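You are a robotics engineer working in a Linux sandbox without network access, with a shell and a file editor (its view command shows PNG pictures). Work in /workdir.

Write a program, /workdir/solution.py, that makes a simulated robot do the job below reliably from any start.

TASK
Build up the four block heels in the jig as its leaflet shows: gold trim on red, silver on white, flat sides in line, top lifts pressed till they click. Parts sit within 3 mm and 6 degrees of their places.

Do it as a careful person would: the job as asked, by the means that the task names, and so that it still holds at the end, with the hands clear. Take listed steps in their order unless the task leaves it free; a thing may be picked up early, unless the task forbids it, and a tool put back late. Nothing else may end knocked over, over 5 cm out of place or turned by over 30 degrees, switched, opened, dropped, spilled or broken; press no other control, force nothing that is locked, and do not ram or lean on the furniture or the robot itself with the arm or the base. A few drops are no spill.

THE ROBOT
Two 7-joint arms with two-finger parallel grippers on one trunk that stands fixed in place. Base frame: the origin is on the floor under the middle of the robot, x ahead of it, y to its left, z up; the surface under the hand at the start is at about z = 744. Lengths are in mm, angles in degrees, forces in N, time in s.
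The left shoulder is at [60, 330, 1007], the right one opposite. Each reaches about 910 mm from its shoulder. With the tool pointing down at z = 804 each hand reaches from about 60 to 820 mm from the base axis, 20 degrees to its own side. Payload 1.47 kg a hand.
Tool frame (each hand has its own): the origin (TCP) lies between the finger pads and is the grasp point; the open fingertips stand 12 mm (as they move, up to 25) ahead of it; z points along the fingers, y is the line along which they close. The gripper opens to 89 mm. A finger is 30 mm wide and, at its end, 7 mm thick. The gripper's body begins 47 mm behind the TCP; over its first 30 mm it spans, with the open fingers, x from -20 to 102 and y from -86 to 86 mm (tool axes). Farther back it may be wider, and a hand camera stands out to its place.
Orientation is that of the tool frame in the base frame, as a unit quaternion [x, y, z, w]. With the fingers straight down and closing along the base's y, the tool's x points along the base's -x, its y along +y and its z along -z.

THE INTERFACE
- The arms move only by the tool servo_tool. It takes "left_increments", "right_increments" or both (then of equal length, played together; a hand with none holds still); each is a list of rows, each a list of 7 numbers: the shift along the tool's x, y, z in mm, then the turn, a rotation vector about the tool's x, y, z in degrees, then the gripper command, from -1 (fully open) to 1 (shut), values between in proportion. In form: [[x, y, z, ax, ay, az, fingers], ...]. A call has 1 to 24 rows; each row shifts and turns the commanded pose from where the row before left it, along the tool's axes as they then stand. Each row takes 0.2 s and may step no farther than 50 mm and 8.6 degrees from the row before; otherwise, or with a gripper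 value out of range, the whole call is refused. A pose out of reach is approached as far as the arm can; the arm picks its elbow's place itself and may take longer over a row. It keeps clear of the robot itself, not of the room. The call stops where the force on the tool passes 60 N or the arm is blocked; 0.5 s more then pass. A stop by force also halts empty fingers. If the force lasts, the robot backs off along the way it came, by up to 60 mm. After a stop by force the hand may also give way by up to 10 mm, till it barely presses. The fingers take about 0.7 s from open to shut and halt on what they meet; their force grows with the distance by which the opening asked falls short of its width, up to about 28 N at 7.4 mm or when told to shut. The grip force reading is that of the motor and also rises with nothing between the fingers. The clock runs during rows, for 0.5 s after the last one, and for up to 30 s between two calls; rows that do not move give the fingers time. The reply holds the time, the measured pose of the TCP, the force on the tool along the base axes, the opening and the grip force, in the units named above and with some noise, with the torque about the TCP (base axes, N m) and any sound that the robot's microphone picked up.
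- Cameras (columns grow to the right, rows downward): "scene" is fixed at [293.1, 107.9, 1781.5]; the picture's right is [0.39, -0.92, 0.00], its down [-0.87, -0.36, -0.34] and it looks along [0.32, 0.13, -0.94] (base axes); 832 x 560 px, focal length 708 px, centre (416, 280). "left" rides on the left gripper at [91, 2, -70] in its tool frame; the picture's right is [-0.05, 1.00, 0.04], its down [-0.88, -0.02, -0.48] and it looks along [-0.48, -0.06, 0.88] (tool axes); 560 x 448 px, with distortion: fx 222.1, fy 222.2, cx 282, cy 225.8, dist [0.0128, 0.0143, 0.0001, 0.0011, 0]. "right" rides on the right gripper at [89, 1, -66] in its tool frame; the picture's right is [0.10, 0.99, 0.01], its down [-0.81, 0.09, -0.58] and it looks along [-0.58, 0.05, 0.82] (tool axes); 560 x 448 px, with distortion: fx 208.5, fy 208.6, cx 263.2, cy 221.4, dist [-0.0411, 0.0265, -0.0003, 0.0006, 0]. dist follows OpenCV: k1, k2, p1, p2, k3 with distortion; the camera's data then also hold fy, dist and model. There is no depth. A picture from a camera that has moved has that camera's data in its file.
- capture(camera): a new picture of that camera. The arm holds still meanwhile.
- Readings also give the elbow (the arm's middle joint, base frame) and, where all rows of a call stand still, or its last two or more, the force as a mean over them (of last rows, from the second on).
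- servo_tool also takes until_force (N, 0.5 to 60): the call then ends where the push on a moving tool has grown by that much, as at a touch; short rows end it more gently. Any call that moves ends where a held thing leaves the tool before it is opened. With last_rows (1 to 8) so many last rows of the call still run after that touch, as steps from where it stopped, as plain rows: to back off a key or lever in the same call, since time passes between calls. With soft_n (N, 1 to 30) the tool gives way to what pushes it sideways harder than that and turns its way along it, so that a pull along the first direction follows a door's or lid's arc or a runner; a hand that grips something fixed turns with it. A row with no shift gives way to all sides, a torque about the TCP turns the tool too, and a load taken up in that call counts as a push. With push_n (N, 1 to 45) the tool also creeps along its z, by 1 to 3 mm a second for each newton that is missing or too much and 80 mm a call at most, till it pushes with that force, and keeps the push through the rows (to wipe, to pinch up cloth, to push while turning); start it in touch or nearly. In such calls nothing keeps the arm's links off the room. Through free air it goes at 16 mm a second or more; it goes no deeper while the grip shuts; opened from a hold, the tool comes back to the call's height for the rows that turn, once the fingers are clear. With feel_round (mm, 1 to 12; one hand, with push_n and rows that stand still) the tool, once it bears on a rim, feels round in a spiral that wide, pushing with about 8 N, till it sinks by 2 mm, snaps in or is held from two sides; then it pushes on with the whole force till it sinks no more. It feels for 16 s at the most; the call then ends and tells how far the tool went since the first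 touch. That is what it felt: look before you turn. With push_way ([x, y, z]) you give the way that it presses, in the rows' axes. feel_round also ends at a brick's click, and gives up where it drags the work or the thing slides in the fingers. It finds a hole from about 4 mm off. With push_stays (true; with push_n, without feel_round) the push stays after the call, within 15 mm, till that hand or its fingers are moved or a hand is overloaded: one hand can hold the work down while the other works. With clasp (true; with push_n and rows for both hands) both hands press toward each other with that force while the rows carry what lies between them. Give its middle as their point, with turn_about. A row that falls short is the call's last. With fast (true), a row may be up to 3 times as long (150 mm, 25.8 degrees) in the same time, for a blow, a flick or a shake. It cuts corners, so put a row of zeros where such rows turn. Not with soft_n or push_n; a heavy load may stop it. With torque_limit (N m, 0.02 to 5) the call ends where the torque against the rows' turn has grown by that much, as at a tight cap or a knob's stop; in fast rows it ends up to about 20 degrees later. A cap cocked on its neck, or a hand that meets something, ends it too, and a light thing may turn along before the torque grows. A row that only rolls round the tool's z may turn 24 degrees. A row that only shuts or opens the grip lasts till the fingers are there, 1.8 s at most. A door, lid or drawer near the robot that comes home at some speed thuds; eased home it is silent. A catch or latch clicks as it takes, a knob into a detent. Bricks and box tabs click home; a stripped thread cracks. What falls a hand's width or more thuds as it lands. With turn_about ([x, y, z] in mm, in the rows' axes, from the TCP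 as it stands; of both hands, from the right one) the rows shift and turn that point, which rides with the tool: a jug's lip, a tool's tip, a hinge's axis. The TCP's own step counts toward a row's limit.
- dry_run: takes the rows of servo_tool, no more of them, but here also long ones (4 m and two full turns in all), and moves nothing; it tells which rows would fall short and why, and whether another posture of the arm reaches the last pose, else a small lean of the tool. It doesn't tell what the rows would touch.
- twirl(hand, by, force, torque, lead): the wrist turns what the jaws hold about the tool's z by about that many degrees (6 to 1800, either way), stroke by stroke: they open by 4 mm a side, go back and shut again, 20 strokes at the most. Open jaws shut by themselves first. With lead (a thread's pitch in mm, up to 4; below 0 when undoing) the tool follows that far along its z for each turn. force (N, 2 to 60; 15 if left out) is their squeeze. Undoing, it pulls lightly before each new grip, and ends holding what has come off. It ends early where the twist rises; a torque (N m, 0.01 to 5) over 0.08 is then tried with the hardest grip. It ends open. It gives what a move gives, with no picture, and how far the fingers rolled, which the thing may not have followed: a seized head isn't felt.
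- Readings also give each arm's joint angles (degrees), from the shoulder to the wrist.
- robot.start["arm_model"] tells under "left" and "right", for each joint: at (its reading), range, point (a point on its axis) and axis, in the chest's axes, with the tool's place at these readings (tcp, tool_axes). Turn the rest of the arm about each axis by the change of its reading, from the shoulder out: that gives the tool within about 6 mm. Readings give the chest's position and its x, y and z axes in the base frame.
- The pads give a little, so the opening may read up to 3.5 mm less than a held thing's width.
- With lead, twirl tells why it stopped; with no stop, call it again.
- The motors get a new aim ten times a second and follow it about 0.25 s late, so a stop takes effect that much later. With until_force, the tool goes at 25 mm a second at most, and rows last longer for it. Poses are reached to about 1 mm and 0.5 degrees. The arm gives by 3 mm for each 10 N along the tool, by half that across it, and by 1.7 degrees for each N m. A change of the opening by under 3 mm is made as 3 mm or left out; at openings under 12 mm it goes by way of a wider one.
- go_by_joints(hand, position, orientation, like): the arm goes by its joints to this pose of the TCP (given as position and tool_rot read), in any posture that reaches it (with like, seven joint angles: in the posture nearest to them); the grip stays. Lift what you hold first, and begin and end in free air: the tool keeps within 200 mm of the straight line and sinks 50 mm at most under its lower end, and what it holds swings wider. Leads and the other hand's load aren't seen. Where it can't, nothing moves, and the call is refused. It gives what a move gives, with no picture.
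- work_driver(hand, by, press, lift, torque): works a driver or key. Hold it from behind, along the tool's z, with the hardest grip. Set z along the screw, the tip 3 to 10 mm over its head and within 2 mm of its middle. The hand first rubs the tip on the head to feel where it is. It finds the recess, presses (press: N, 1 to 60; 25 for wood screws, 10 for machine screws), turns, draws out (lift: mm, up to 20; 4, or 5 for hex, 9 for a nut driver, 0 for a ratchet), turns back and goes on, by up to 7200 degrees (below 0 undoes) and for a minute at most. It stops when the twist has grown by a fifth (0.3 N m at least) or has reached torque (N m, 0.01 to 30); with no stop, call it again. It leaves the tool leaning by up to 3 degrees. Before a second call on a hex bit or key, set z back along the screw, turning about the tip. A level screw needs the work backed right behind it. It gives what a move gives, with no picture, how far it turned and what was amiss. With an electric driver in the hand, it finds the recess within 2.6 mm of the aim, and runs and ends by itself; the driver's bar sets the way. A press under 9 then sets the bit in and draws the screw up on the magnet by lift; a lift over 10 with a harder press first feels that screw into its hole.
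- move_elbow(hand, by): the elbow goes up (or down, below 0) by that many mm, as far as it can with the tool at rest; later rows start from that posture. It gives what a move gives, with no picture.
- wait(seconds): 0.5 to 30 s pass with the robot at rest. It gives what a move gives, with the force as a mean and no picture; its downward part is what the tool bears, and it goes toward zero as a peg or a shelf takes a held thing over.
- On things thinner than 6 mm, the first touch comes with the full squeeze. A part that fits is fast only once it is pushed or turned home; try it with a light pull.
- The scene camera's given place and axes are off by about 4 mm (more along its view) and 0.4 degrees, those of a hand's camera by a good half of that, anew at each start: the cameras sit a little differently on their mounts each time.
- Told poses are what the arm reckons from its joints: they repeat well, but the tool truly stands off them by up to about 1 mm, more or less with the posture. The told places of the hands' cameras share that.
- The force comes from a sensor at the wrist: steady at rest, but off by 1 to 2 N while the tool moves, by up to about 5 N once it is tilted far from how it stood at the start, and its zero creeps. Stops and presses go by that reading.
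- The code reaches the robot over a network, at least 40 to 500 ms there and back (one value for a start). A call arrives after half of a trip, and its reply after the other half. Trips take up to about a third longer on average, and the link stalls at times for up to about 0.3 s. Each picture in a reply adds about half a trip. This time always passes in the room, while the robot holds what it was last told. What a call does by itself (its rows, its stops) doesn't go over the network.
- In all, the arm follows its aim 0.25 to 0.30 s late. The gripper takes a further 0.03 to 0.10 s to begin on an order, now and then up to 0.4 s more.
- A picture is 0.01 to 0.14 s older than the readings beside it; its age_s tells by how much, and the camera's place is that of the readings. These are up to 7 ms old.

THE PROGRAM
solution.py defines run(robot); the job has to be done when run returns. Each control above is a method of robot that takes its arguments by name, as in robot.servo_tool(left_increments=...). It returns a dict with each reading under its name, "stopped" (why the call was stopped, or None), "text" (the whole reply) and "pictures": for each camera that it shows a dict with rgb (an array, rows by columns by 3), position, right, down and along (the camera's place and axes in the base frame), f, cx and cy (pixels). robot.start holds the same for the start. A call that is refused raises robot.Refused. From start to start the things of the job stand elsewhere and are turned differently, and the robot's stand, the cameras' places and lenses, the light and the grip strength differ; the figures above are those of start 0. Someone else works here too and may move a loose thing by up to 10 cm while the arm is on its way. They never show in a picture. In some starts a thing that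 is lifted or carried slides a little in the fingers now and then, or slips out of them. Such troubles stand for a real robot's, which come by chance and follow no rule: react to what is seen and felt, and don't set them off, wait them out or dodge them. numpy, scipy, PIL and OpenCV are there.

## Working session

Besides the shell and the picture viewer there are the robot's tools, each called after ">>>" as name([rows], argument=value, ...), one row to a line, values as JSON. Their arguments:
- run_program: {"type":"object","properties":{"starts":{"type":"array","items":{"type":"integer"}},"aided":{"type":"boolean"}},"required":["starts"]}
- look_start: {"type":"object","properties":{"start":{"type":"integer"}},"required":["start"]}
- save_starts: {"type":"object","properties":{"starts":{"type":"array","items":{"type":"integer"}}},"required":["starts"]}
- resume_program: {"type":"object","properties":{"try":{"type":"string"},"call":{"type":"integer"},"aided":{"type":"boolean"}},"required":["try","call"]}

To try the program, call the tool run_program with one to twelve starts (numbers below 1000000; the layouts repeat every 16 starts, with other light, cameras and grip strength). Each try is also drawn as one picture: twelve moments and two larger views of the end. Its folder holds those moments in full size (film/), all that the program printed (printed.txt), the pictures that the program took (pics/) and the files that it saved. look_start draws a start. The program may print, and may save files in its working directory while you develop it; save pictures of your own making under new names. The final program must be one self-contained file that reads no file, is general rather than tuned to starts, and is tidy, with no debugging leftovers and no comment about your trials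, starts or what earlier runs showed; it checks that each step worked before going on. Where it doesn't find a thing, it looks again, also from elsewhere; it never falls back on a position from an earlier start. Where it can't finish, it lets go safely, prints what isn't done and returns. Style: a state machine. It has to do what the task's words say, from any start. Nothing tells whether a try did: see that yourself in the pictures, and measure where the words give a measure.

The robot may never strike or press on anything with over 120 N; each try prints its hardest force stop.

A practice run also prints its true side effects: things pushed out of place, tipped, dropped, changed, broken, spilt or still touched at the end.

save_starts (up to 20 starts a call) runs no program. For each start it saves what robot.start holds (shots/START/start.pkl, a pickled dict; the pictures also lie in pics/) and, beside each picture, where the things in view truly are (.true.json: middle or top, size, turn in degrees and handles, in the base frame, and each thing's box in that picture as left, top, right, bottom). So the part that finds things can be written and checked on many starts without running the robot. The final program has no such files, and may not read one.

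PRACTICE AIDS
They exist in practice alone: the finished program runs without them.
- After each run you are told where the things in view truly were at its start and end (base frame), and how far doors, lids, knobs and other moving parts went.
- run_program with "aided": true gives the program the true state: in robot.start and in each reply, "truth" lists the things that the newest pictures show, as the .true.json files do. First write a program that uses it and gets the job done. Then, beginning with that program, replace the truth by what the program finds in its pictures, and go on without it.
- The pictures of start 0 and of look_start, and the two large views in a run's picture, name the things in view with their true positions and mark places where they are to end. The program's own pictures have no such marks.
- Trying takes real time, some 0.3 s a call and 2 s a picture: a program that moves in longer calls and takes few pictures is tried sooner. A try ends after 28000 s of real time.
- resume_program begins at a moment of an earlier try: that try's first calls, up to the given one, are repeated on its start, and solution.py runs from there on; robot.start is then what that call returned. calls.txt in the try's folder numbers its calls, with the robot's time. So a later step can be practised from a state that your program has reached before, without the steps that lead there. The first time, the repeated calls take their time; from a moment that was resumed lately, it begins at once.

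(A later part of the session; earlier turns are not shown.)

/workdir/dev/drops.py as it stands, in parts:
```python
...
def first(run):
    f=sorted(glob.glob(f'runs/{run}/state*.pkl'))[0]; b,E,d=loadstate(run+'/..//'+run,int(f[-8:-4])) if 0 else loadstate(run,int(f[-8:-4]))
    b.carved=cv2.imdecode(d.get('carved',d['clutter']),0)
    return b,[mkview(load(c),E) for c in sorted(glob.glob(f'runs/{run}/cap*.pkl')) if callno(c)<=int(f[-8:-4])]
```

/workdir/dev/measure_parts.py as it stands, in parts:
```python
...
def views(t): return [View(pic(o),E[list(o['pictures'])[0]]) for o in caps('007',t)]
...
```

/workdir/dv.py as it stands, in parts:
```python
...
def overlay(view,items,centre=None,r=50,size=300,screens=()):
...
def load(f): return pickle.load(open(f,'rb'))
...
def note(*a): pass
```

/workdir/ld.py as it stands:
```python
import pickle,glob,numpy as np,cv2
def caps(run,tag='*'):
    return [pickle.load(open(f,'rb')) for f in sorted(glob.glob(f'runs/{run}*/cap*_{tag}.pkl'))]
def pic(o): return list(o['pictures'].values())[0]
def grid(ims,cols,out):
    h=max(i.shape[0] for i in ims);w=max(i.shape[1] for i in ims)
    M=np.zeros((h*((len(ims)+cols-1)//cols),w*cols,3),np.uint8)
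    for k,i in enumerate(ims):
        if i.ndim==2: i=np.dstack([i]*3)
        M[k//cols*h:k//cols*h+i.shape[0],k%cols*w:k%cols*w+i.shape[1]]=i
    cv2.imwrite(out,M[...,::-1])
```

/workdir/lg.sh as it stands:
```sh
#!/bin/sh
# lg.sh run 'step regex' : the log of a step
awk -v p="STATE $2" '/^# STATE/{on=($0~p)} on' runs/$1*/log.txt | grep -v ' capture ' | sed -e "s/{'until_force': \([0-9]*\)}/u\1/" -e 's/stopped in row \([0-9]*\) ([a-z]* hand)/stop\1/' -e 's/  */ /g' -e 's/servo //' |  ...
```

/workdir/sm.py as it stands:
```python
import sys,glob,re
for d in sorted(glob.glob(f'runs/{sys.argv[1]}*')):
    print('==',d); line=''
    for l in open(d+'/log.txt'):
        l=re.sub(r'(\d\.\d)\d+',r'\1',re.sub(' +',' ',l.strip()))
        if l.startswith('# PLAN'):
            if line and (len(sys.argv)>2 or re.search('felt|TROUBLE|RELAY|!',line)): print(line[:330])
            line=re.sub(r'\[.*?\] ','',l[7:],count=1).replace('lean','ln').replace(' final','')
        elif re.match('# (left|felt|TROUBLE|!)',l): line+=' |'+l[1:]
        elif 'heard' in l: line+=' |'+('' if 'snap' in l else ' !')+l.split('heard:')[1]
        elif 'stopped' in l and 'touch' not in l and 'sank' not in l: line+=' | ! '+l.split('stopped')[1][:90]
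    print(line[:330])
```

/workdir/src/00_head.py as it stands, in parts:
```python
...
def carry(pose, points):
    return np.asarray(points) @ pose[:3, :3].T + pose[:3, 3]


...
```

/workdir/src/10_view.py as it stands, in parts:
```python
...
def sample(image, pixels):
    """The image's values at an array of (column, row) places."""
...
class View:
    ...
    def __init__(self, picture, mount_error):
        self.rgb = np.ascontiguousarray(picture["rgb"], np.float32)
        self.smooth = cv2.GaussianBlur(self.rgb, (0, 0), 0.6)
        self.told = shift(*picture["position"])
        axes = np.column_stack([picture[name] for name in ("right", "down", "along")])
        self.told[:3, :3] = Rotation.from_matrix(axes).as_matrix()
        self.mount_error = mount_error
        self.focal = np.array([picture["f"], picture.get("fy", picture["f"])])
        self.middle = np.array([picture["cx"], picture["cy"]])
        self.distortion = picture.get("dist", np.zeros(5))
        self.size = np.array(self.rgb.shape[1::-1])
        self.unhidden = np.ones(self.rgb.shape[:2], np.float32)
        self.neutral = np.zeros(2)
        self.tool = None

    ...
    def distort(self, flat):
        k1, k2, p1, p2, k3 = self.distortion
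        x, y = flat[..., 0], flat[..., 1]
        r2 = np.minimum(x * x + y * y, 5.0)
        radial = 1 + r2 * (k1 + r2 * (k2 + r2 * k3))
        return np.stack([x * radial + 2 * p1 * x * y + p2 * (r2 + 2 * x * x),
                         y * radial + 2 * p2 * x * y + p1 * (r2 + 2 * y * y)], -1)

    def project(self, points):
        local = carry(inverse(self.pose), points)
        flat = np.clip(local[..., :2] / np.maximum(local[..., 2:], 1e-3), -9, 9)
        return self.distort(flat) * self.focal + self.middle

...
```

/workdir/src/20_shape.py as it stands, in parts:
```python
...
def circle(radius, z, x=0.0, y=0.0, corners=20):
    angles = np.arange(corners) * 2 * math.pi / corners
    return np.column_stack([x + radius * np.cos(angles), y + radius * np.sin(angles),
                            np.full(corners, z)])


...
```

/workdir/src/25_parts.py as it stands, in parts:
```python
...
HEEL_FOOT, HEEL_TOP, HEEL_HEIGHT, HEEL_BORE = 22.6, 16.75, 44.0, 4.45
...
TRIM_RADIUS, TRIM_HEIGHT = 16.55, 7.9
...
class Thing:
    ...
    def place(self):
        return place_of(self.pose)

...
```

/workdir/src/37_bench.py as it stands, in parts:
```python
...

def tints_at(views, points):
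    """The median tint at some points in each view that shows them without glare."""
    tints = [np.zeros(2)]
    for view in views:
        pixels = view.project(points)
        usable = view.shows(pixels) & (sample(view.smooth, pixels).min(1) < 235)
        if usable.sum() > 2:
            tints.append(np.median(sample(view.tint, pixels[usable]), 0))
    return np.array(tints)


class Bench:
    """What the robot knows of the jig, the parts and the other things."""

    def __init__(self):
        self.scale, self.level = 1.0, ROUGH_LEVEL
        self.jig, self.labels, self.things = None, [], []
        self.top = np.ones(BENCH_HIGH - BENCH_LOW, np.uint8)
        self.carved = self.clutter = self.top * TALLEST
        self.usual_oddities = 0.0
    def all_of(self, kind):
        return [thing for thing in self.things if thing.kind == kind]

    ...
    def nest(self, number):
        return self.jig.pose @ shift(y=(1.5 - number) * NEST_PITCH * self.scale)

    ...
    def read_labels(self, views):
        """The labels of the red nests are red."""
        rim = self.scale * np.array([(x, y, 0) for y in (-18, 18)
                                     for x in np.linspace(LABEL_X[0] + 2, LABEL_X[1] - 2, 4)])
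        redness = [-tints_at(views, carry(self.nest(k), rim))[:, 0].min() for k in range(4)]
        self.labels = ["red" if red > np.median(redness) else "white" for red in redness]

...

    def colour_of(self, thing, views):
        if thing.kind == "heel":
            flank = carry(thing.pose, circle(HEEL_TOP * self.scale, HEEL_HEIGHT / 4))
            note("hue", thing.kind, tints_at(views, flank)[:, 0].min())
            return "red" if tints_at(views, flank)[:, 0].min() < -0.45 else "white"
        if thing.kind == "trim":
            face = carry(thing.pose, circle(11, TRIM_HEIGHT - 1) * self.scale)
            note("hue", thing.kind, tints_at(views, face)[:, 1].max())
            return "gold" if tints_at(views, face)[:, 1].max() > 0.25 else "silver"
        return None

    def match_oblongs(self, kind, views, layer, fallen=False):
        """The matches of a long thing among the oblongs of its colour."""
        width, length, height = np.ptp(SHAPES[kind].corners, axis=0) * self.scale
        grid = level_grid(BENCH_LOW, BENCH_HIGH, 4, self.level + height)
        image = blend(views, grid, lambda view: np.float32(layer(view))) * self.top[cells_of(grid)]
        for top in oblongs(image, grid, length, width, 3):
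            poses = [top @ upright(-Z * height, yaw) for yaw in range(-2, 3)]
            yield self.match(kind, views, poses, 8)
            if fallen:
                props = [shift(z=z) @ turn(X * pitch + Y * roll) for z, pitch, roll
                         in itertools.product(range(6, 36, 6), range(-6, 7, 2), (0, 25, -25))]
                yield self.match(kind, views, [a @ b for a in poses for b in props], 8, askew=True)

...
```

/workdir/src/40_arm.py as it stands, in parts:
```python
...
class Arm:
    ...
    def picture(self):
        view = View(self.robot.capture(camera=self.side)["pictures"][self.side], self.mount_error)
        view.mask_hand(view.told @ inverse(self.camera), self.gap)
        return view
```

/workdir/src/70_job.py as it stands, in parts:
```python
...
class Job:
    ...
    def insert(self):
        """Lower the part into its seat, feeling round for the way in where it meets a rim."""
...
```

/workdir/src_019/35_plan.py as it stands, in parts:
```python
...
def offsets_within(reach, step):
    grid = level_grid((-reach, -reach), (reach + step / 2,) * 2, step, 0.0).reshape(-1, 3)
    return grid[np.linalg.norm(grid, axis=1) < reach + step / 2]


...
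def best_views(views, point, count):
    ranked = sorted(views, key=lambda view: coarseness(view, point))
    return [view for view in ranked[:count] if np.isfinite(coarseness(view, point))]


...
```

```bash
cd /workdir && python3 sm.py 021 && grep -h "^# hue" runs/021*/log.txt | awk '{printf "%s %.2f, ", $3,$4}'; grep -h "found\|^# jig" runs/021*/log.txt | cut -c1-200
```

```text
== runs/021_start1
tube 1 left t0>0 g2 ln 0 0 yaw 0 | left 27.1 | felt [-1.8 -2.1 13.6 ]
tube 3 left t0>0 g2 ln 0 0 yaw 0 | left 27.5 | felt [-0. 0.0 12.5 ]
lift 1 left t37>37 g1 ln 0 0 yaw -179 RELAY [657.6 506.2 758.5]
lift 3 right t39>39 g2 ln 2 2 yaw 180 RELAY [631.6 -29.3 758.9]
lift 4 right t39>0 g2 ln 39 0 yaw 0 | left 0.4 | snap | left -0.5
== runs/021_start12
tube 3 left t0>0 g2 ln 8 8 yaw -20 | left 25.9 | felt [-1.6 2.4 12.6]
tube 4 left t0>0 g2 ln 16 16 yaw -40 | left 26.8 | felt [-0.1 -0.7 12.5]
trim 2 left t0>0 g2 ln 0 0 yaw 90 | left 3.6 | felt [-4.3 -2.8 -0.4]
trim 3 left t0>0 g2 ln 0 0 yaw 0 | left -0.3 | TROUBLE trim 4 sweep the part is not in sight | TROUBLE trim 4 sweep the part is not in sight | TROUBLE trim 4 sweep the part is not in sight | ! REFUSED go_by_joints it found no way there; nothing moved [ 87. 340. 1044.] [ 100. -68. -0. 151. -22. 108. -116.] from [ 45. -39. 0. 138.
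== runs/021_start4
heel 4 right t0>0 g2 ln 0 0 yaw -90 | left -0.6 | ! lost at [655. -1. 738.] [([656.0, 22.0, 745.0], -88.0, 0)] | ! lost at [656. 23. 738.] [([656.0, 30.0, 745.0], -88.0, 0)] | ! lost at [656. 31. 738.] [([658.0, 56.0, 745.0], -86.0, 0)]
keeper right t0>0 g1 ln 0 0 yaw -90 RELAY [435. 50. 737.6]
tube 2 left t0>0 g2 ln 0 0 yaw 0 | left 28.8 | felt [ 0.3 0.2 13.7]
tube 3 left t0>0 g2 ln 0 0 yaw 0 | left 29.4 | felt [-0. 0.0 13.3 ]
tube 4 left t0>0 g2 ln 0 0 yaw 0 | left 29.5 | felt [-0.7 -0.2 13.9]
lift 2 left t36>36 g2 ln 1 1 yaw 0 RELAY [467.4 3.5 748.7]
lift 4 right t37>0 g2 ln 37 0 yaw 0 | left 0.5 | snap | left -0.6
== runs/021_start9
tube 3 left t0>0 g2 ln 8 8 yaw 20 | left 24.3 | felt [ 0.5 -0.4 11.8]
trim 2 right t0>0 g2 ln 0 0 yaw 0 | left 4.5 | felt [ 0.1 0.2 -1.5]
lift 2 right t39>0 g2 ln 39 0 yaw 0 | left 7.6 | felt [ 1.2 -1.3 0.8] | snap | left -2.6
lift 3 right t37>0 g2 ln 37 0 yaw 0 | left 1.2 | ! straighten | snap | left -2.6
lift 4 right t39>39 g1 ln 0 0 yaw 177 RELAY [ 661.9 -239.2 757.1]
lift 4 right t39>0 g2 ln 39 0 yaw 0 | left 12.0 | felt [-0.4 1.8 11.3] | TROUBLE lift 4 insert it did not go in | TROUBLE lift 4 check it is not in its place | ! lost at [ 573. -104. 746.] []
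lift 4 left t90>36 g1 ln 45 8 yaw 0 RELAY [ 497.7 -217.4 756.3]
lift 4 right t37>0 g2 ln 37 0 yaw 0 | left 8.6 | felt [-0.8 1.7 1.8] | snap | left -2.4
heel -1.19, heel -0.87, heel -0.06, heel 0.00, trim 0.00, trim 1.07, trim 0.10, trim 1.17, heel -0.98, heel -0.98, heel -0.02, heel -0.04, trim 1.03, trim 0.01, trim 0.96, trim 0.70, heel -1.15, heel -0.98, heel -0.05, heel -0.06, trim 0.70, trim 0.03, trim 0.03, trim 0.94, heel -0.99, heel -0.99, heel -0.05, heel -0.05, trim 0.90, trim 0.87, trim 0.00, trim 0.01, # jig [587.78 231.27 760.53] 1.43 level 747.68 scale 1.08 [ 0.36  2.97  0.4  -0.14 -0.22  0.32] [-0.54  0.27  0.31 -0.14  0.04  0.1 ] ['red', 'red', 'white', 'white']
# found 20
# jig [619.98  52.38 752.8 ] -2.33 level 740.66 scale 1.021 [ 1.01  0.65  0.69  0.02 -0.18  0.15] [-0.51  0.74  1.52  0.12  0.17 -0.  ] ['red', 'red', 'white', 'white']
# found 20
# ! REFUSED go_by_joints it found no way there; nothing moved [  87.  340. 1044.] [ 100.  -68.   -0.  151.  -22.  108. -116.] from [ 45. -39.   0. 138. -11.  75. -58.]
# ! REFUSED go_by_joints it found no way there; nothing moved [  87.  340. 1044.] [ 100.  -68.   -0.  151.  -22.  108. -116.] from [ 72. -54.   1. 145. -16.  92. -88.]
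# ! REFUSED go_by_joints it found no way there; nothing moved [  87.  340. 1044.] [ 100.  -68.   -0.  151.  -22.  108. -116.] from [  85.  -61.    1.  148.  -18.  100. -103.]
# ! REFUSED go_by_joints it found no way there; nothing moved [  87.  340. 1044.] [ 100.  -68.   -0.  151.  -22.  108. -116.] from [ 46. -40.  -1. 138. -11.  75. -58.]
# ! REFUSED go_by_joints it found no way there; nothing moved [  87.  340. 1044.] [ 100.  -68.   -0.  151.  -22.  108. -116.] from [ 73. -54.   0. 145. -16.  92. -88.]
# ! REFUSED go_by_joints it found no way there; nothing moved [  87.  340. 1044.] [ 100.  -68.   -0.  151.  -22.  108. -116.] from [  86.  -61.    1.  148.  -19.  100. -103.]
# jig [588.79  12.19 750.69] 0.67 level 737.56 scale 1.104 [-1.67  3.39  2.9   0.1   0.05  0.22] [-0.68  0.84  0.11 -0.23 -0.07  0.08] ['red', 'red', 'white', 'white']
# found 20
# jig [571.35  -0.78 758.18] 0.42 level 746.38 scale 0.992 [-0.55  1.27  4.97  0.16  0.1   0.2 ] [-2.85  1.49  4.45  0.14  0.61  0.02] ['red', 'red', 'white', 'white']
# found 19
```

View /workdir/runs/021_start12/film.png

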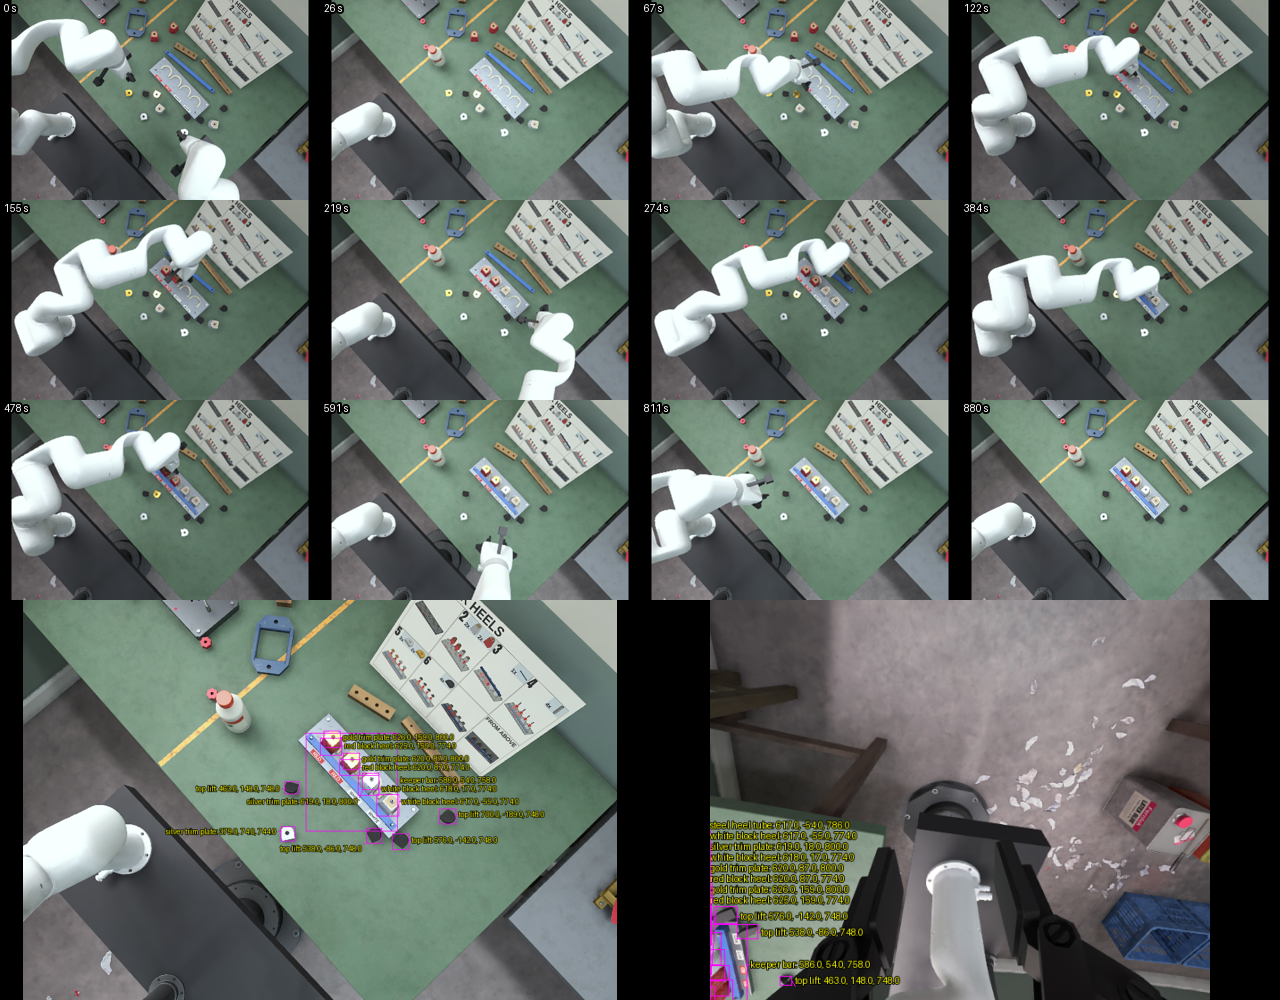

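```bash
cd /workdir && cat > dev/hue.py <<'E'
import dv,sys
from dev.drops import *
rows=[]
for run in sys.argv[1:]:
    b,vs=first(run)
    for t in b.all_of('trim'):
        V=best_views(vs,t.place,8); face=carry(t.pose,circle(11,TRIM_HEIGHT-1)*b.scale)
        print(run,t.colour,t.place.round(),' '.join('%.2f'%tints_at([v],face)[-1,1] for v in V))
        rows.append(np.hstack([overlay(v,[],t.place,22,100) for v in V]+[np.zeros((100,100,3),np.uint8)]*(8-len(V))))
cv2.imwrite('v/a.png',np.vstack(rows[:8])[...,::-1])
E
python3 -m dev.hue 021_start12 021_start4 021_start1 021_start9 019_start10 019_start13 019_start14 019_start15 018_start0 018_start8 018_start11
```

```text
021_start12 gold [505. 109. 741.] 0.95 1.03 1.02 0.32 0.69 0.75 0.00 0.00
021_start12 silver [ 470. -129.  741.] 0.02 0.00 0.00 0.00 0.00 0.00 0.00 0.00
021_start12 gold [410. 215. 741.] 0.80 0.96 0.00 0.72 0.20
021_start12 gold [379.  75. 742.] 0.71 0.01 0.00 0.02 0.01
021_start4 gold [ 443. -185.  737.] 0.70 0.00 0.40 0.65 0.37 0.19 0.66 0.73
021_start4 gold [700. 264. 737.] 0.92 0.00 0.87 0.00 0.95 0.94 0.89 0.30
021_start4 silver [ 583. -312.  738.] 0.03 0.01 -0.01 0.02 -0.01 -0.03 0.03
021_start4 silver [761. 268. 738.] 0.00 0.00 0.03 0.01 0.03 -0.01 0.03
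021_start1 gold [444. 229. 748.] 0.90 1.17 0.84 0.40 1.04 0.64 0.79 0.78
021_start1 gold [486.  64. 748.] 1.00 1.07 0.99 0.14 0.86 0.11 0.78 0.69
021_start1 silver [718. -17. 748.] 0.10 -0.05 0.00 -0.07 0.00 -0.05 -0.14 -0.02
021_start1 silver [466. 367. 747.] -0.01 -0.04 0.00 0.00 -0.06 0.00 0.06 -0.09
021_start9 gold [476.  63. 747.] 0.62 0.86 0.84 0.14 0.86 0.86 0.00 0.00
021_start9 gold [ 605. -208.  746.] -0.00 0.37 0.86 0.92 0.83 0.79 0.92 0.91
021_start9 silver [662. 307. 745.] 0.00 0.00 -0.04 0.01 0.01 -0.03 0.01 -0.01
021_start9 silver [ 518. -332.  747.] 0.00 -0.01 0.00 0.00 -0.01 0.01 -0.02 0.02
019_start10 gold [587. 396. 741.] 1.00 0.91 -0.07 -0.06 0.98 0.99 0.41 -0.02
019_start10 gold [816. 344. 741.] 0.98 1.01 0.97 0.91
019_start10 silver [ 518. -262.  742.] 0.00 0.00 0.00 0.00 0.01 -0.01 -0.03 0.04
019_start10 silver [ 629. -321.  742.] -0.02 0.02 0.03 0.00 0.04
019_start13 gold [675. 298. 738.] 0.23 0.00 0.10 0.04 0.79 0.87 0.06 0.84
019_start13 gold [745. 393. 739.] 0.00 0.79 0.27 -0.00 0.44 0.86 0.88 0.70
019_start13 silver [ 609. -138.  738.] -0.01 0.01 -0.01 0.02 -0.03 -0.01 -0.03 0.02
019_start13 silver [ 535. -325.  739.] 0.00 -0.01 0.00 0.00 0.01 0.01 -0.01 0.05
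019_start14 gold [ 557. -132.  748.] 0.74 0.82 0.83 0.82 0.71 0.64 0.02
019_start14 silver [639. 479. 747.] 0.00 0.02 0.00 0.00 0.03 0.02 0.00 0.03
019_start14 silver [ 661. -223.  748.] 0.07 0.00 0.05 0.03 -0.02 0.02
019_start14 gold [794. 516. 747.] 0.69 0.69 0.74 0.77 0.67 0.65
019_start15 gold [571. 115. 740.] 1.06 0.00 1.18 1.04 0.69 0.00 1.09 0.25
019_start15 gold [780. 391. 741.] 0.61 0.85 0.95 1.21 1.25 0.89 0.85 0.01
019_start15 silver [ 404. -220.  741.] 0.03 0.01 0.02 -0.03 -0.02 -0.02 -0.06
019_start15 silver [ 645. -402.  741.] -0.01 0.04 -0.03 -0.01 0.12
018_start0 gold [591.  78. 744.] 0.53 0.36 0.78 0.84 0.83 0.81 0.85 0.74
018_start0 gold [620. 546. 744.] -0.01 -0.01 0.79 0.00 0.87 0.86 0.67 0.01
018_start0 silver [659.   7. 744.] 0.01 0.00 0.00 -0.01 0.06 0.02 0.03 -0.04
018_start0 silver [714. 563. 744.] -0.00 0.00 -0.01 0.04 0.04 0.02 0.00 0.04
018_start8 gold [ 613. -172.  730.] 0.82 0.79 0.84 0.76 0.80 0.86 0.76 0.80
018_start8 gold [805. 348. 730.] 0.81 0.82 0.84 0.80 0.80 0.85 0.82 0.69
018_start8 silver [ 723. -184.  730.] 0.01 0.02 0.02 -0.00 0.05 0.06 -0.01 0.03
018_start8 silver [703. 458. 731.] 0.00 0.01 0.04 0.01 0.05 0.04 0.03
018_start11 gold [606. 155. 745.] 0.92 0.92 0.00 0.55 1.03 0.92 0.89 0.87
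018_start11 silver [483. 608. 745.] 0.00 0.00 0.00 0.02 -0.01 0.00 0.02
018_start11 silver [759.  -5. 745.] 0.00 0.04 0.03 -0.08 0.00 -0.01
018_start11 gold [365. 669. 746.] 0.45 0.03 1.00 0.37 0.39
```

View /workdir/v/a.png

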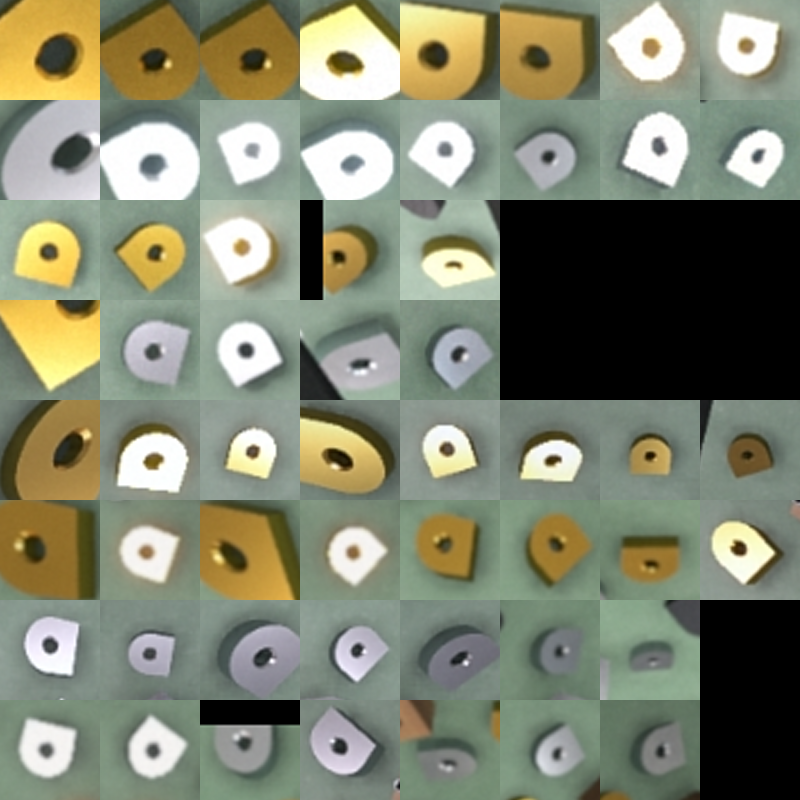

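```bash
cd /workdir && cat > /tmp/t.py <<'E'
import sys; sys.path.insert(0,'/workdir')
from dv import *
for s in range(56):
    st=load(f'shots/{s}/start.pkl')
    for c in('left','right'):
        p=st['pictures'][c]; k1,k2=p['dist'][:2]; r=np.linspace(0,3,3001); d=r*(1+k1*r*r+k2*r**4+p['dist'][4]*r**6)
        corner=np.hypot(max(p['cx'],560-p['cx']),max(p['cy'],448-p['cy']))/p['f']
        i=np.argmax(np.diff(d)<0) if (np.diff(d)<0).any() else -1
        if i>0 and d[2236]<corner*1.05: print(s,c,round(p['f']),k1,k2,'corner %.2f peak at r %.2f = %.2f; at clamp %.2f'%(corner,r[i],d[i],d[2236]),'need r %.2f'%r[np.argmax(d>corner)])
E
python3 /tmp/t.py
```

```text
12 left 302 -0.0259 -0.0244 corner 1.22 peak at r 1.60 = 1.24; at clamp 0.58 need r 1.49
13 right 276 -0.0416 -0.0119 corner 1.32 peak at r 1.78 = 1.33; at clamp 1.11 need r 1.66
15 right 264 -0.0144 -0.0151 corner 1.42 peak at r 1.83 = 1.43; at clamp 1.23 need r 1.72
20 left 266 -0.0381 -0.0088 corner 1.39 peak at r 1.91 = 1.42; at clamp 1.32 need r 1.71
20 right 307 -0.0475 -0.0096 corner 1.20 peak at r 1.82 = 1.34; at clamp 1.17 need r 1.36
32 right 274 -0.0333 -0.0098 corner 1.38 peak at r 1.90 = 1.43; at clamp 1.32 need r 1.65
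33 right 276 -0.0071 -0.0165 corner 1.31 peak at r 1.83 = 1.45; at clamp 1.23 need r 1.43
```

```bash
cd /workdir && python3 - <<'E'
import re
p='src/10_view.py'; s=open(p).read()
s=s.replace('''        self.distortion = picture.get("dist", np.zeros(5))
''','''        self.distortion = picture.get("dist", np.zeros(5))
        r2, (k1, k2) = np.arange(0, 5, 0.05), self.distortion[:2]
        self.lens_limit = r2[1 + 3 * k1 * r2 + 5 * k2 * r2 * r2 > 0.3].max()
''').replace("np.minimum(x * x + y * y, 5.0)","np.minimum(x * x + y * y, self.lens_limit)")
open(p,'w').write(s)
E
cat > dev/hue.py <<'E'
import dv,sys
from dev.drops import *
for run in sys.argv[1:]:
    b,vs=first(run); out=''
    for t in b.all_of('trim')+b.all_of('heel'):
        V=best_views(vs,t.place,5)
        if t.kind=='trim':
            face=carry(t.pose,offsets_within(12,1)+Z*TRIM_HEIGHT*b.scale)
            h=[np.percentile(sample(v.blueness,v.project(face)),5) for v in V]
        else:
            face=carry(t.pose,circle(HEEL_TOP*b.scale,HEEL_HEIGHT/4))
            h=[np.percentile(sample(v.blueness,v.project(face)),25) for v in V]
        out+=f' {t.colour[0]} {np.median(h):.2f}({max(h) if np.median(h)<-.4 else min(h):.2f})'
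    print(run,out.replace('0.','.'))
E
python3 -m dev.hue 021_start12 021_start4 021_start1 021_start9 019_start10 019_start13 019_start14 019_start15 018_start0 018_start8 018_start11 020_start5 020_start6
```

```text
021_start12  g -1.22(-1.11) s -.07(-.07) g -1.11(-.63) g -.01(-.07) w -.13(-.17) w -.08(-.17) r -1.13(-1.03) r -1.17(-.82)
021_start4  g -.95(-.53) g -1.21(-.45) s -.04(-.09) s -.04(-.06) r -1.05(-.93) w -.09(-.25) w -.09(-.31) r -1.02(-.58)
021_start1  g -1.27(-.72) g -1.40(-.65) s -.00(-.05) s -.02(-.09) r -1.21(-1.14) r -1.51(-1.47) w -.05(-.42) w .04(-.11)
021_start9  g -1.09(-.97) g -1.20(-.74) s -.04(-.04) s -.02(-.03) w -.09(-.26) w -.03(-.30) r -1.09(-.95) r -1.07(-.76)
019_start10  g -1.14(-.84) g -1.25(-1.10) s .04(-.03) s -.03(-.04) r -1.45(-.87) w -.07(-.26) w -.14(-.26) r -1.42(-1.16)
019_start13  g -.92(-.57) g -.91(-.51) s -.03(-.07) s -.07(-.08) w -.01(-.18) w -.11(-.18) r -1.17(-.98) r -1.48(-1.00)
019_start14  g -1.05(-1.00) s -.03(-.09) s -.05(-.09) g -.93(-.90) w -.11(-.26) r -1.22(-.96) w -.05(-.31) r -1.14(-.98)
019_start15  g -1.48(-1.05) g -1.41(-.91) s .02(-.05) s .01(-.38) r -1.20(-1.07) r -1.22(-1.10) w -.02(-.35) w -.07(-.33)
018_start0  g -.99(-.55) g -.95(-.34) s -.02(-.10) s -.00(-.04) r -1.58(-1.24) w -.11(-.27) w -.05(-.23) r -1.49(-.45)
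018_start8  g -1.14(-1.05) g -1.16(-1.07) s -.01(-.02) s -.01(-.04) r -1.06(-.54) w -.02(-.17) r -1.09(-.69) w -.02(-.20)
018_start11  g -1.17(-.51) s -.03(-.09) s -.06(-.07) g -.83(-.59) w -.04(-.09) w -.17(-.20) r -1.22(-.94) r -1.14(-.72)
020_start5  g -1.22(-.50) g -1.13(-.46) s .01(-.02) s .00(-.03) w -.08(-.17) r -1.45(-1.17) w -.09(-.15) r -1.45(-1.00)
020_start6  g -1.02(-.93) g -1.15(-.63) s -.01(-.05) s -.01(-.04) r -1.23(-.61) w -.03(-.25) r -1.03(-.51) w -.12(-.26)
```

```bash
cd /workdir && python3 - <<'E'
p='src/37_bench.py'; s=open(p).read()
a=s.index('def tints_at'); b=s.index('class Bench')
s=s[:a]+'''def warmth(views, points, percent):
    """How red or golden the warmest few of some points are in most of the best views."""
    return -np.median([np.percentile(sample(view.blueness, view.project(points)), percent)
                       for view in best_views(views, points.mean(0), 5)])


'''+s[b:]
s=s.replace("redness = [-tints_at(views, carry(self.nest(k), rim))[:, 0].min() for k in range(4)]\n","redness = [warmth(views, carry(self.nest(k), rim), 40) for k in range(4)]\n        note(\"hue\", \"labels\", np.round(redness, 2))\n")
a=s.index('    def colour_of'); b=s.index('    def match_oblongs')
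s=s[:a]+'''    def colour_of(self, thing, views):
        """A gold plate that glares white still shows its colour in its hole."""
        if thing.kind == "heel":
            flank = carry(thing.pose, circle(HEEL_TOP, HEEL_HEIGHT / 4) * self.scale)
            return "red" if warmth(views, flank, 25) > 0.55 else "white"
        if thing.kind == "trim":
            face = carry(thing.pose, offsets_within(12, 1) + Z * TRIM_HEIGHT * self.scale)
            return "gold" if warmth(views, face, 5) > 0.4 else "silver"
        return None

'''+s[b:]
open(p,'w').write(s)
E
cat > dev/hue.py <<'E'
import dv,sys
from dev.drops import *
dv.note=lambda *a: print(*a,end=' ') if a[0]=='hue' else 0
for run in sys.argv[1:]:
    b,vs=first(run); b.read_labels(vs)
    print(run,[l[0] for l in b.labels],''.join(b.colour_of(t,vs)[0] for t in b.all_of('trim')+b.all_of('heel')))
E
python3 -m dev.hue 021_start12 021_start4 021_start1 021_start9 019_start10 019_start13 019_start14 019_start15 018_start0 018_start8 018_start11 020_start5 020_start6; ./lg.sh 021_start9 'lift 4' 170 | grep '^#' | sed -n 12,70p
```

```text
hue labels [1.26 1.17 0.06 0.07] 021_start12 ['r', 'r', 'w', 'w'] gsgswwrr
hue labels [1.21 1.23 0.07 0.06] 021_start4 ['r', 'r', 'w', 'w'] ggssrwwr
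hue labels [ 0.48  0.76 -0.04 -0.04] 021_start1 ['r', 'r', 'w', 'w'] ggssrrww
hue labels [0.79 0.9  0.01 0.01] 021_start9 ['r', 'r', 'w', 'w'] ggsswwrr
hue labels [ 0.97  1.02 -0.06 -0.06] 019_start10 ['r', 'r', 'w', 'w'] ggssrwwr
hue labels [0.97 1.06 0.04 0.04] 019_start13 ['r', 'r', 'w', 'w'] ggsswwrr
hue labels [0.95 0.97 0.03 0.04] 019_start14 ['r', 'r', 'w', 'w'] gssgwrwr
hue labels [ 0.84  0.96 -0.03 -0.02] 019_start15 ['r', 'r', 'w', 'w'] ggssrrww
hue labels [0.82 0.85 0.02 0.03] 018_start0 ['r', 'r', 'w', 'w'] ggssrwwr
hue labels [0.83 0.9  0.   0.  ] 018_start8 ['r', 'r', 'w', 'w'] ggssrwrw
hue labels [0.76 0.87 0.02 0.01] 018_start11 ['r', 'r', 'w', 'w'] gssgwwrr
hue labels [ 1.13  1.09 -0.02 -0.02] 020_start5 ['r', 'r', 'w', 'w'] ggsswrwr
hue labels [ 0.78  0.91 -0.   -0.01] 020_start6 ['r', 'r', 'w', 'w'] ggssrwrw
# seen lift share 0.92 moved [-0.62 -0.51 0. ] turned [-0.1 -0.3 -1.6] true-est [ 1.6 -0.8 -1.7] yaw -1.2 tilt 36/38.9
# seen lift share 0.87 moved [ 0.01 0.06 -0. ] turned [-0.6 -0.4 -0.3] true-est [ 1.6 -0.9 -1.7] yaw -0.8 tilt 36/39.5
# STATE lift 4 grip call 525
# held lift share 0.82 moved [ 0.19 -0.09 0.16] turned [ 0.4 1.1 -0.4] true-est [ 1.3 -0.6 -1.9] yaw -1.2 tilt 36/40.5
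# STATE lift 4 carry_over call 528
# held lift share 0.70 moved [0.1 0.52 0.02] turned [0. 0.3 0.1] true-est [-1.5 -0.1 -1.6] yaw -0.2 tilt 4/0.5
# spot [0.1 1.15]
# STATE lift 4 insert call 530
# left 12.019067395065349
# felt [-0.44 1.82 11.32]
# TROUBLE lift 4 insert it did not go in
# STATE lift 4 recover call 537
# STATE lift 4 check call 539
# seen lift share 0.81 moved [1.97 0.61 0. ] turned [ 0. 0. -0.1] true-est [ -3.6 137.3 -0.9] yaw -3.4 tilt 0/0.0
# seen lift share 0.44 moved [ 1.61 -3.45 -0. ] turned [-0. -0. 5.3] true-est [ -3.3 141.3 -0.9] yaw -8.9 tilt 0/0.0
# TROUBLE lift 4 check it is not in its place
# STATE lift 4 recover call 544
# STATE lift 4 search call 544
# ! lost at [ 573. -104. 746.] []
# STATE lift 4 choose call 551
# cost 9.8
# PLAN lift 4 left [ 496.72 -253.76 762.56] t90>36 g1 lean 45 8 yaw 0 RELAY [ 497.7 -217.46 756.36]
# STATE lift 4 approach call 551
# seen lift share 0.98 moved [ 1.54 -0.27 0. ] turned [ 0. -0. 0.1] true-est [ 0. 0.3 -0.4] yaw 30.9 tilt 90/89.6
# seen lift share 1.00 moved [-0.18 0.17 0. ] turned [0. 0. 0.2] true-est [ 0.2 0.1 -0.4] yaw 30.8 tilt 90/89.6
# STATE lift 4 grip call 562
# held lift share 0.98 moved [-0.04 -0. -0.04] turned [ 0.3 0.5 -0.3] true-est [0.2 1.6 0.4] yaw 98.7 tilt 90/90.1
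# STATE lift 4 put_down call 565
# seen lift share 0.84 moved [-0.74 0.19 -0. ] turned [ 0.4 -0.3 -0.1] true-est [ 0.4 0.6 -0.9] yaw 0.7 tilt 36/37.0
# STATE lift 4 choose call 570
# cost 2.3
# PLAN lift 4 right [ 496.96 -217.27 756.35] t37>0 g2 lean 37 0 yaw 0 final
# STATE lift 4 approach call 570
# seen lift share 0.85 moved [-0.58 0.49 -0. ] turned [ 0.8 -1.1 0.3] true-est [ 1. 0. -0.9] yaw 0.2 tilt 36/38.3
# seen lift share 0.94 moved [0.15 0.11 0. ] turned [ 0.5 -0.8 0.1] true-est [ 0.8 -0.1 -0.9] yaw -0.3 tilt 36/39.2
# STATE lift 4 grip call 581
# held lift share 0.92 moved [-0.42 -0.03 -0.34] turned [ 0.1 0.4 -0.1] true-est [ 1. 0.2 -0.7] yaw -0.2 tilt 36/39.7
# STATE lift 4 carry_over call 584
# held lift share 0.69 moved [0.07 0.11 0.02] turned [-0. -0.1 0.1] true-est [ 0.3 -0.5 0.1] yaw -0.5 tilt 3/0.1
# spot [-1.4 1.6]
# STATE lift 4 insert call 586
# left 8.63975380189163
# felt [-0.82 1.73 1.84]
# STATE lift 4 release call 597
# STATE lift 4 check call 600
# seen lift share 0.88 moved [-0.23 -0.57 0. ] turned [-0. 0. -0.1] true-est [ 0.1 -0. 0.1] yaw -0.4 tilt 0/0.0
# error [-1.62 1.04 0. ] 0.1105282776718889
# STATE lift 4 press call 601
# left -2.4495519050565235
# STATE lift 4 check call 614
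# seen lift share 0.83 moved [ 1.17 0.57 -0. ] turned [ 0. -0. -1.2] true-est [-1.1 -1.6 -0.9] yaw 0.8 tilt 0/0.0
# error [-0.45 1.61 -0. ] 1.2984152345674376
# STATE lift 4 choose call 615
# STATE lift 4 finish call 615
```

```bash
cd /workdir && cat > dev/yawtrack.py <<'E'
import sys,glob,pickle,numpy as np
for run in sorted(glob.glob(f'runs/{sys.argv[1]}*')):
    last={}; out=[]
    for f in sorted(glob.glob(run+'/cap*.pkl')):
        tag=f.split('_')[-1][:-4]
        if not tag.startswith(('trim','lift')): continue
        T=pickle.load(open(f,'rb')).get('truth',[])
        for t in T:
            if 'trim' in t['name']:
                h=[x for x in T if 'block heel' in x['name'] and np.hypot(*np.subtract(x['centre'],t['centre'])[:2])<4 and 22<t['centre'][2]-x['centre'][2]<31]
                if h:
                    k=round(h[0]['centre'][1]/35); k=min(list(last)+[k],key=lambda q:abs(q-k)-1.5*(q in last)); d=(t['yaw']-h[0]['yaw']+180)%360-180
                    if k not in last or abs(d-last[k])>=2: out.append(f'[{k}] {d:.0f}@{tag}'); last[k]=d
    print(run,'; '.join(out))
E
python3 -m dev.yawtrack 021; python3 -m dev.yawtrack 019;python3 -m dev.yawtrack 018; python3 -m dev.yawtrack 016; grep -h -A3 "STATE trim . check" runs/021*/log.txt | grep "seen\|error" | sed 's/.*true-est//' | paste - - | cut -c1-110
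```

```text
runs/021_start1 [10] -1@trim1-check; [8] 1@trim2-check; [6] -1@trim3-check; [3] 0@trim4-check
runs/021_start12 [5] 0@trim1-check; [2] -1@trim2-check; [0] -1@trim3-check
runs/021_start4 [4] 0@trim1-check; [1] -1@trim2-check; [-1] 0@trim3-check; [-3] 0@trim4-check; [-3] -4@lift4-check
runs/021_start9 [3] 0@trim1-check; [1] 0@trim2-check; [-1] 0@trim3-check; [-3] -1@trim4-check; [1] -3@lift2-check; [-3] 5@lift4-check
runs/019_start10 [6] 1@trim1-check
runs/019_start12 
runs/019_start13 
runs/019_start14 [8] 0@trim1-check
runs/019_start15 [3] 1@trim1-check; [1] 2@trim2-check; [-1] 0@trim3-check; [-3] 0@trim4-check; [1] 4@lift2-check
runs/019_start9 [3] 1@trim1-check; [1] 1@trim2-check; [-1] 0@trim3-check; [-3] -1@trim4-check; [1] 3@lift2-check
runs/018_start0 [11] -1@trim1-check; [9] 1@trim2-check; [7] -2@trim3-check; [5] 1@trim4-check; [11] 1@lift1-check
runs/018_start10 
runs/018_start11 [13] 0@trim1-check; [11] -2@trim2-check; [9] 0@trim3-check; [7] 0@trim4-check; [13] 2@lift1-check
runs/018_start4 
runs/018_start8 [6] 0@trim1-check; [4] 0@trim2-check; [2] 0@trim3-check; [0] 3@trim4-check
runs/018_start9 
runs/016_start3 [5] 0@trim1-release; [3] 2@trim2-release; [1] 0@trim3-release; [-1] 1@trim4-release; [5] -2@lift1-release
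runs/016_start5 [3] 0@trim1-release; [0] -2@trim3-release; [-2] 1@trim4-release
 [-0.9 -0.6 -2.3] yaw 0.3 tilt 0/0.0	# error [-2.12 -0.59 -0.  ] 0.14261675166320717
 [-0.9  0.6 -2.3] yaw 0.1 tilt 0/0.0	# error [-0.12  1.61 -0.  ] 0.35213684980578913
 [-0.2  0.2 -2.4] yaw 0.6 tilt 0/0.0	# error [ 0.19  1.49 -0.  ] 0.12914349086702487
 [-0.4  0.3 -2.4] yaw 0.6 tilt 0/0.0	# error [ 1.31  0.82 -0.  ] 0.13656330297752428
 [ 0.1 -0.6 -1.7] yaw -0.3 tilt 0/0.0	# error [ 0.87 -0.03 -0.  ] 0.5379787528163137
 [ 0.1 -0.1 -1.7] yaw -0.2 tilt 0/0.0	# error [-2.29 -1.37  0.  ] 0.5256961614022468
 [ 0.1 -0.4 -1.7] yaw -0.3 tilt 0/0.0	# error [-0.6  1.3 -0. ] 0.5780401613777759
 [-1.1 -0.5  0.4] yaw -0.6 tilt 0/0.0	# error [0.44 0.6  0.  ] 1.9596411498482766
 [ 0.4 -0.8  0.4] yaw 0.7 tilt 0/0.0	# error [ 1.14  0.06 -0.  ] 0.2999707100601119
 [-0.5 -0.   0.3] yaw -0.2 tilt 0/0.0	# error [ 2.15 -0.61  0.  ] 0.6160038549756242
 [ 0.1 -1.   0.3] yaw 0.1 tilt 0/0.0	# error [ 1.76 -0.51 -0.  ] 0.2926701330569048
 [-0.7 -0.  -0.7] yaw 0.6 tilt 0/0.0	# error [ 0.88  0.14 -0.  ] 0.1073816208938448
 [-0.1  0.2 -0.7] yaw -0.0 tilt 0/0.0	# error [ 1.67  1.24 -0.  ] 0.5318145271868587
 [ 0.1 -0.2 -0.7] yaw 0.5 tilt 0/0.0	# error [0.82 0.92 0.  ] 0.06014676090736594
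 [-0.6 -0.8 -0.7] yaw -0.2 tilt 0/0.0	# error [-0.09  0.78 -0.  ] 0.2926014632283956
```

```bash
cd /workdir && cat > /tmp/t.py <<'E'
import json,glob,numpy as np
for s in list(range(18))+[33,49,28,44]:
    T=[t for f in glob.glob(f'shots/{s}/pics/*.true.json') for t in (lambda d: d if isinstance(d,list) else d.get('things',d))(json.load(open(f)))]
    g=lambda n:next((t for t in T if n in t['name']),None)
    print(s,*[f"{n} {g(n)['size']} z{g(n)['centre'][2]:.0f}" for n in('keeper','block heel','tube','trim') if g(n)])
E
python3 /tmp/t.py | sed 's/\.0//g'
```

```text
0 keeper [319, 17, 13] z751 block heel [45, 46, 44] z766 tube [8, 7, 35] z766 trim [33, 33, 8] z748
1 keeper [344, 19, 14] z753 block heel [48, 49, 47] z770 tube [8, 8, 37] z770 trim [36, 36, 8] z751
2 keeper [350, 19, 14] z738 block heel [49, 50, 48] z755 tube [9, 8, 38] z755 trim [36, 36, 9] z735
3 keeper [340, 19, 13] z750 block heel [48, 49, 47] z767 tube [8, 8, 37] z767 trim [35, 35, 8] z748
4 keeper [352, 19, 14] z745 block heel [49, 50, 48] z762 tube [9, 8, 38] z763 trim [36, 36, 9] z742
5 keeper [315, 17, 12] z743 block heel [44, 45, 43] z759 tube [8, 7, 34] z759 trim [33, 33, 8] z741
6 keeper [318, 17, 13] z740 block heel [45, 46, 44] z755 tube [8, 7, 34] z756 trim [33, 33, 8] z737
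7 keeper [342, 19, 14] z740 block heel [48, 49, 47] z757 tube [8, 8, 37] z757 trim [35, 35, 8] z737
8 keeper [349, 19, 14] z738 block heel [49, 50, 48] z755 tube [9, 8, 38] z755 trim [36, 36, 9] z735
9 keeper [316, 17, 13] z752 block heel [44, 45, 43] z768 tube [8, 7, 34] z768 trim [33, 33, 8] z750
10 keeper [312, 17, 12] z748 block heel [44, 45, 43] z763 tube [8, 7, 34] z764 trim [32, 32, 8] z746
11 keeper [324, 18, 13] z753 block heel [45, 46, 44] z768 tube [8, 7, 35] z769 trim [34, 34, 8] z750
12 keeper [325, 18, 13] z746 block heel [46, 47, 45] z762 tube [8, 8, 35] z762 trim [34, 34, 8] z744
13 keeper [349, 19, 14] z747 block heel [49, 50, 48] z764 tube [9, 8, 38] z764 trim [36, 36, 9] z744
14 keeper [320, 18, 13] z754 block heel [45, 46, 44] z770 tube [8, 7, 35] z770 trim [33, 33, 8] z752
15 keeper [320, 18, 13] z747 block heel [45, 46, 44] z762 tube [8, 7, 35] z763 trim [33, 33, 8] z744
16 keeper [319, 17, 13] z751 block heel [45, 46, 44] z766 tube [8, 7, 35] z766 trim [33, 33, 8] z748
17 keeper [344, 19, 14] z753 block heel [48, 49, 47] z770 tube [8, 8, 37] z770 trim [36, 36, 8] z751
33 keeper [344, 19, 14] z753 block heel [48, 49, 47] z770 tube [8, 8, 37] z770 trim [36, 36, 8] z751
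49 keeper [344, 19, 14] z753 block heel [48, 49, 47] z770 tube [8, 8, 37] z770 trim [36, 36, 8] z751
28 keeper [325, 18, 13] z746 block heel [46, 47, 45] z762 tube [8, 8, 35] z762 trim [34, 34, 8] z744
44 keeper [325, 18, 13] z746 block heel [46, 47, 45] z762 tube [8, 8, 35] z762 trim [34, 34, 8] z744
```

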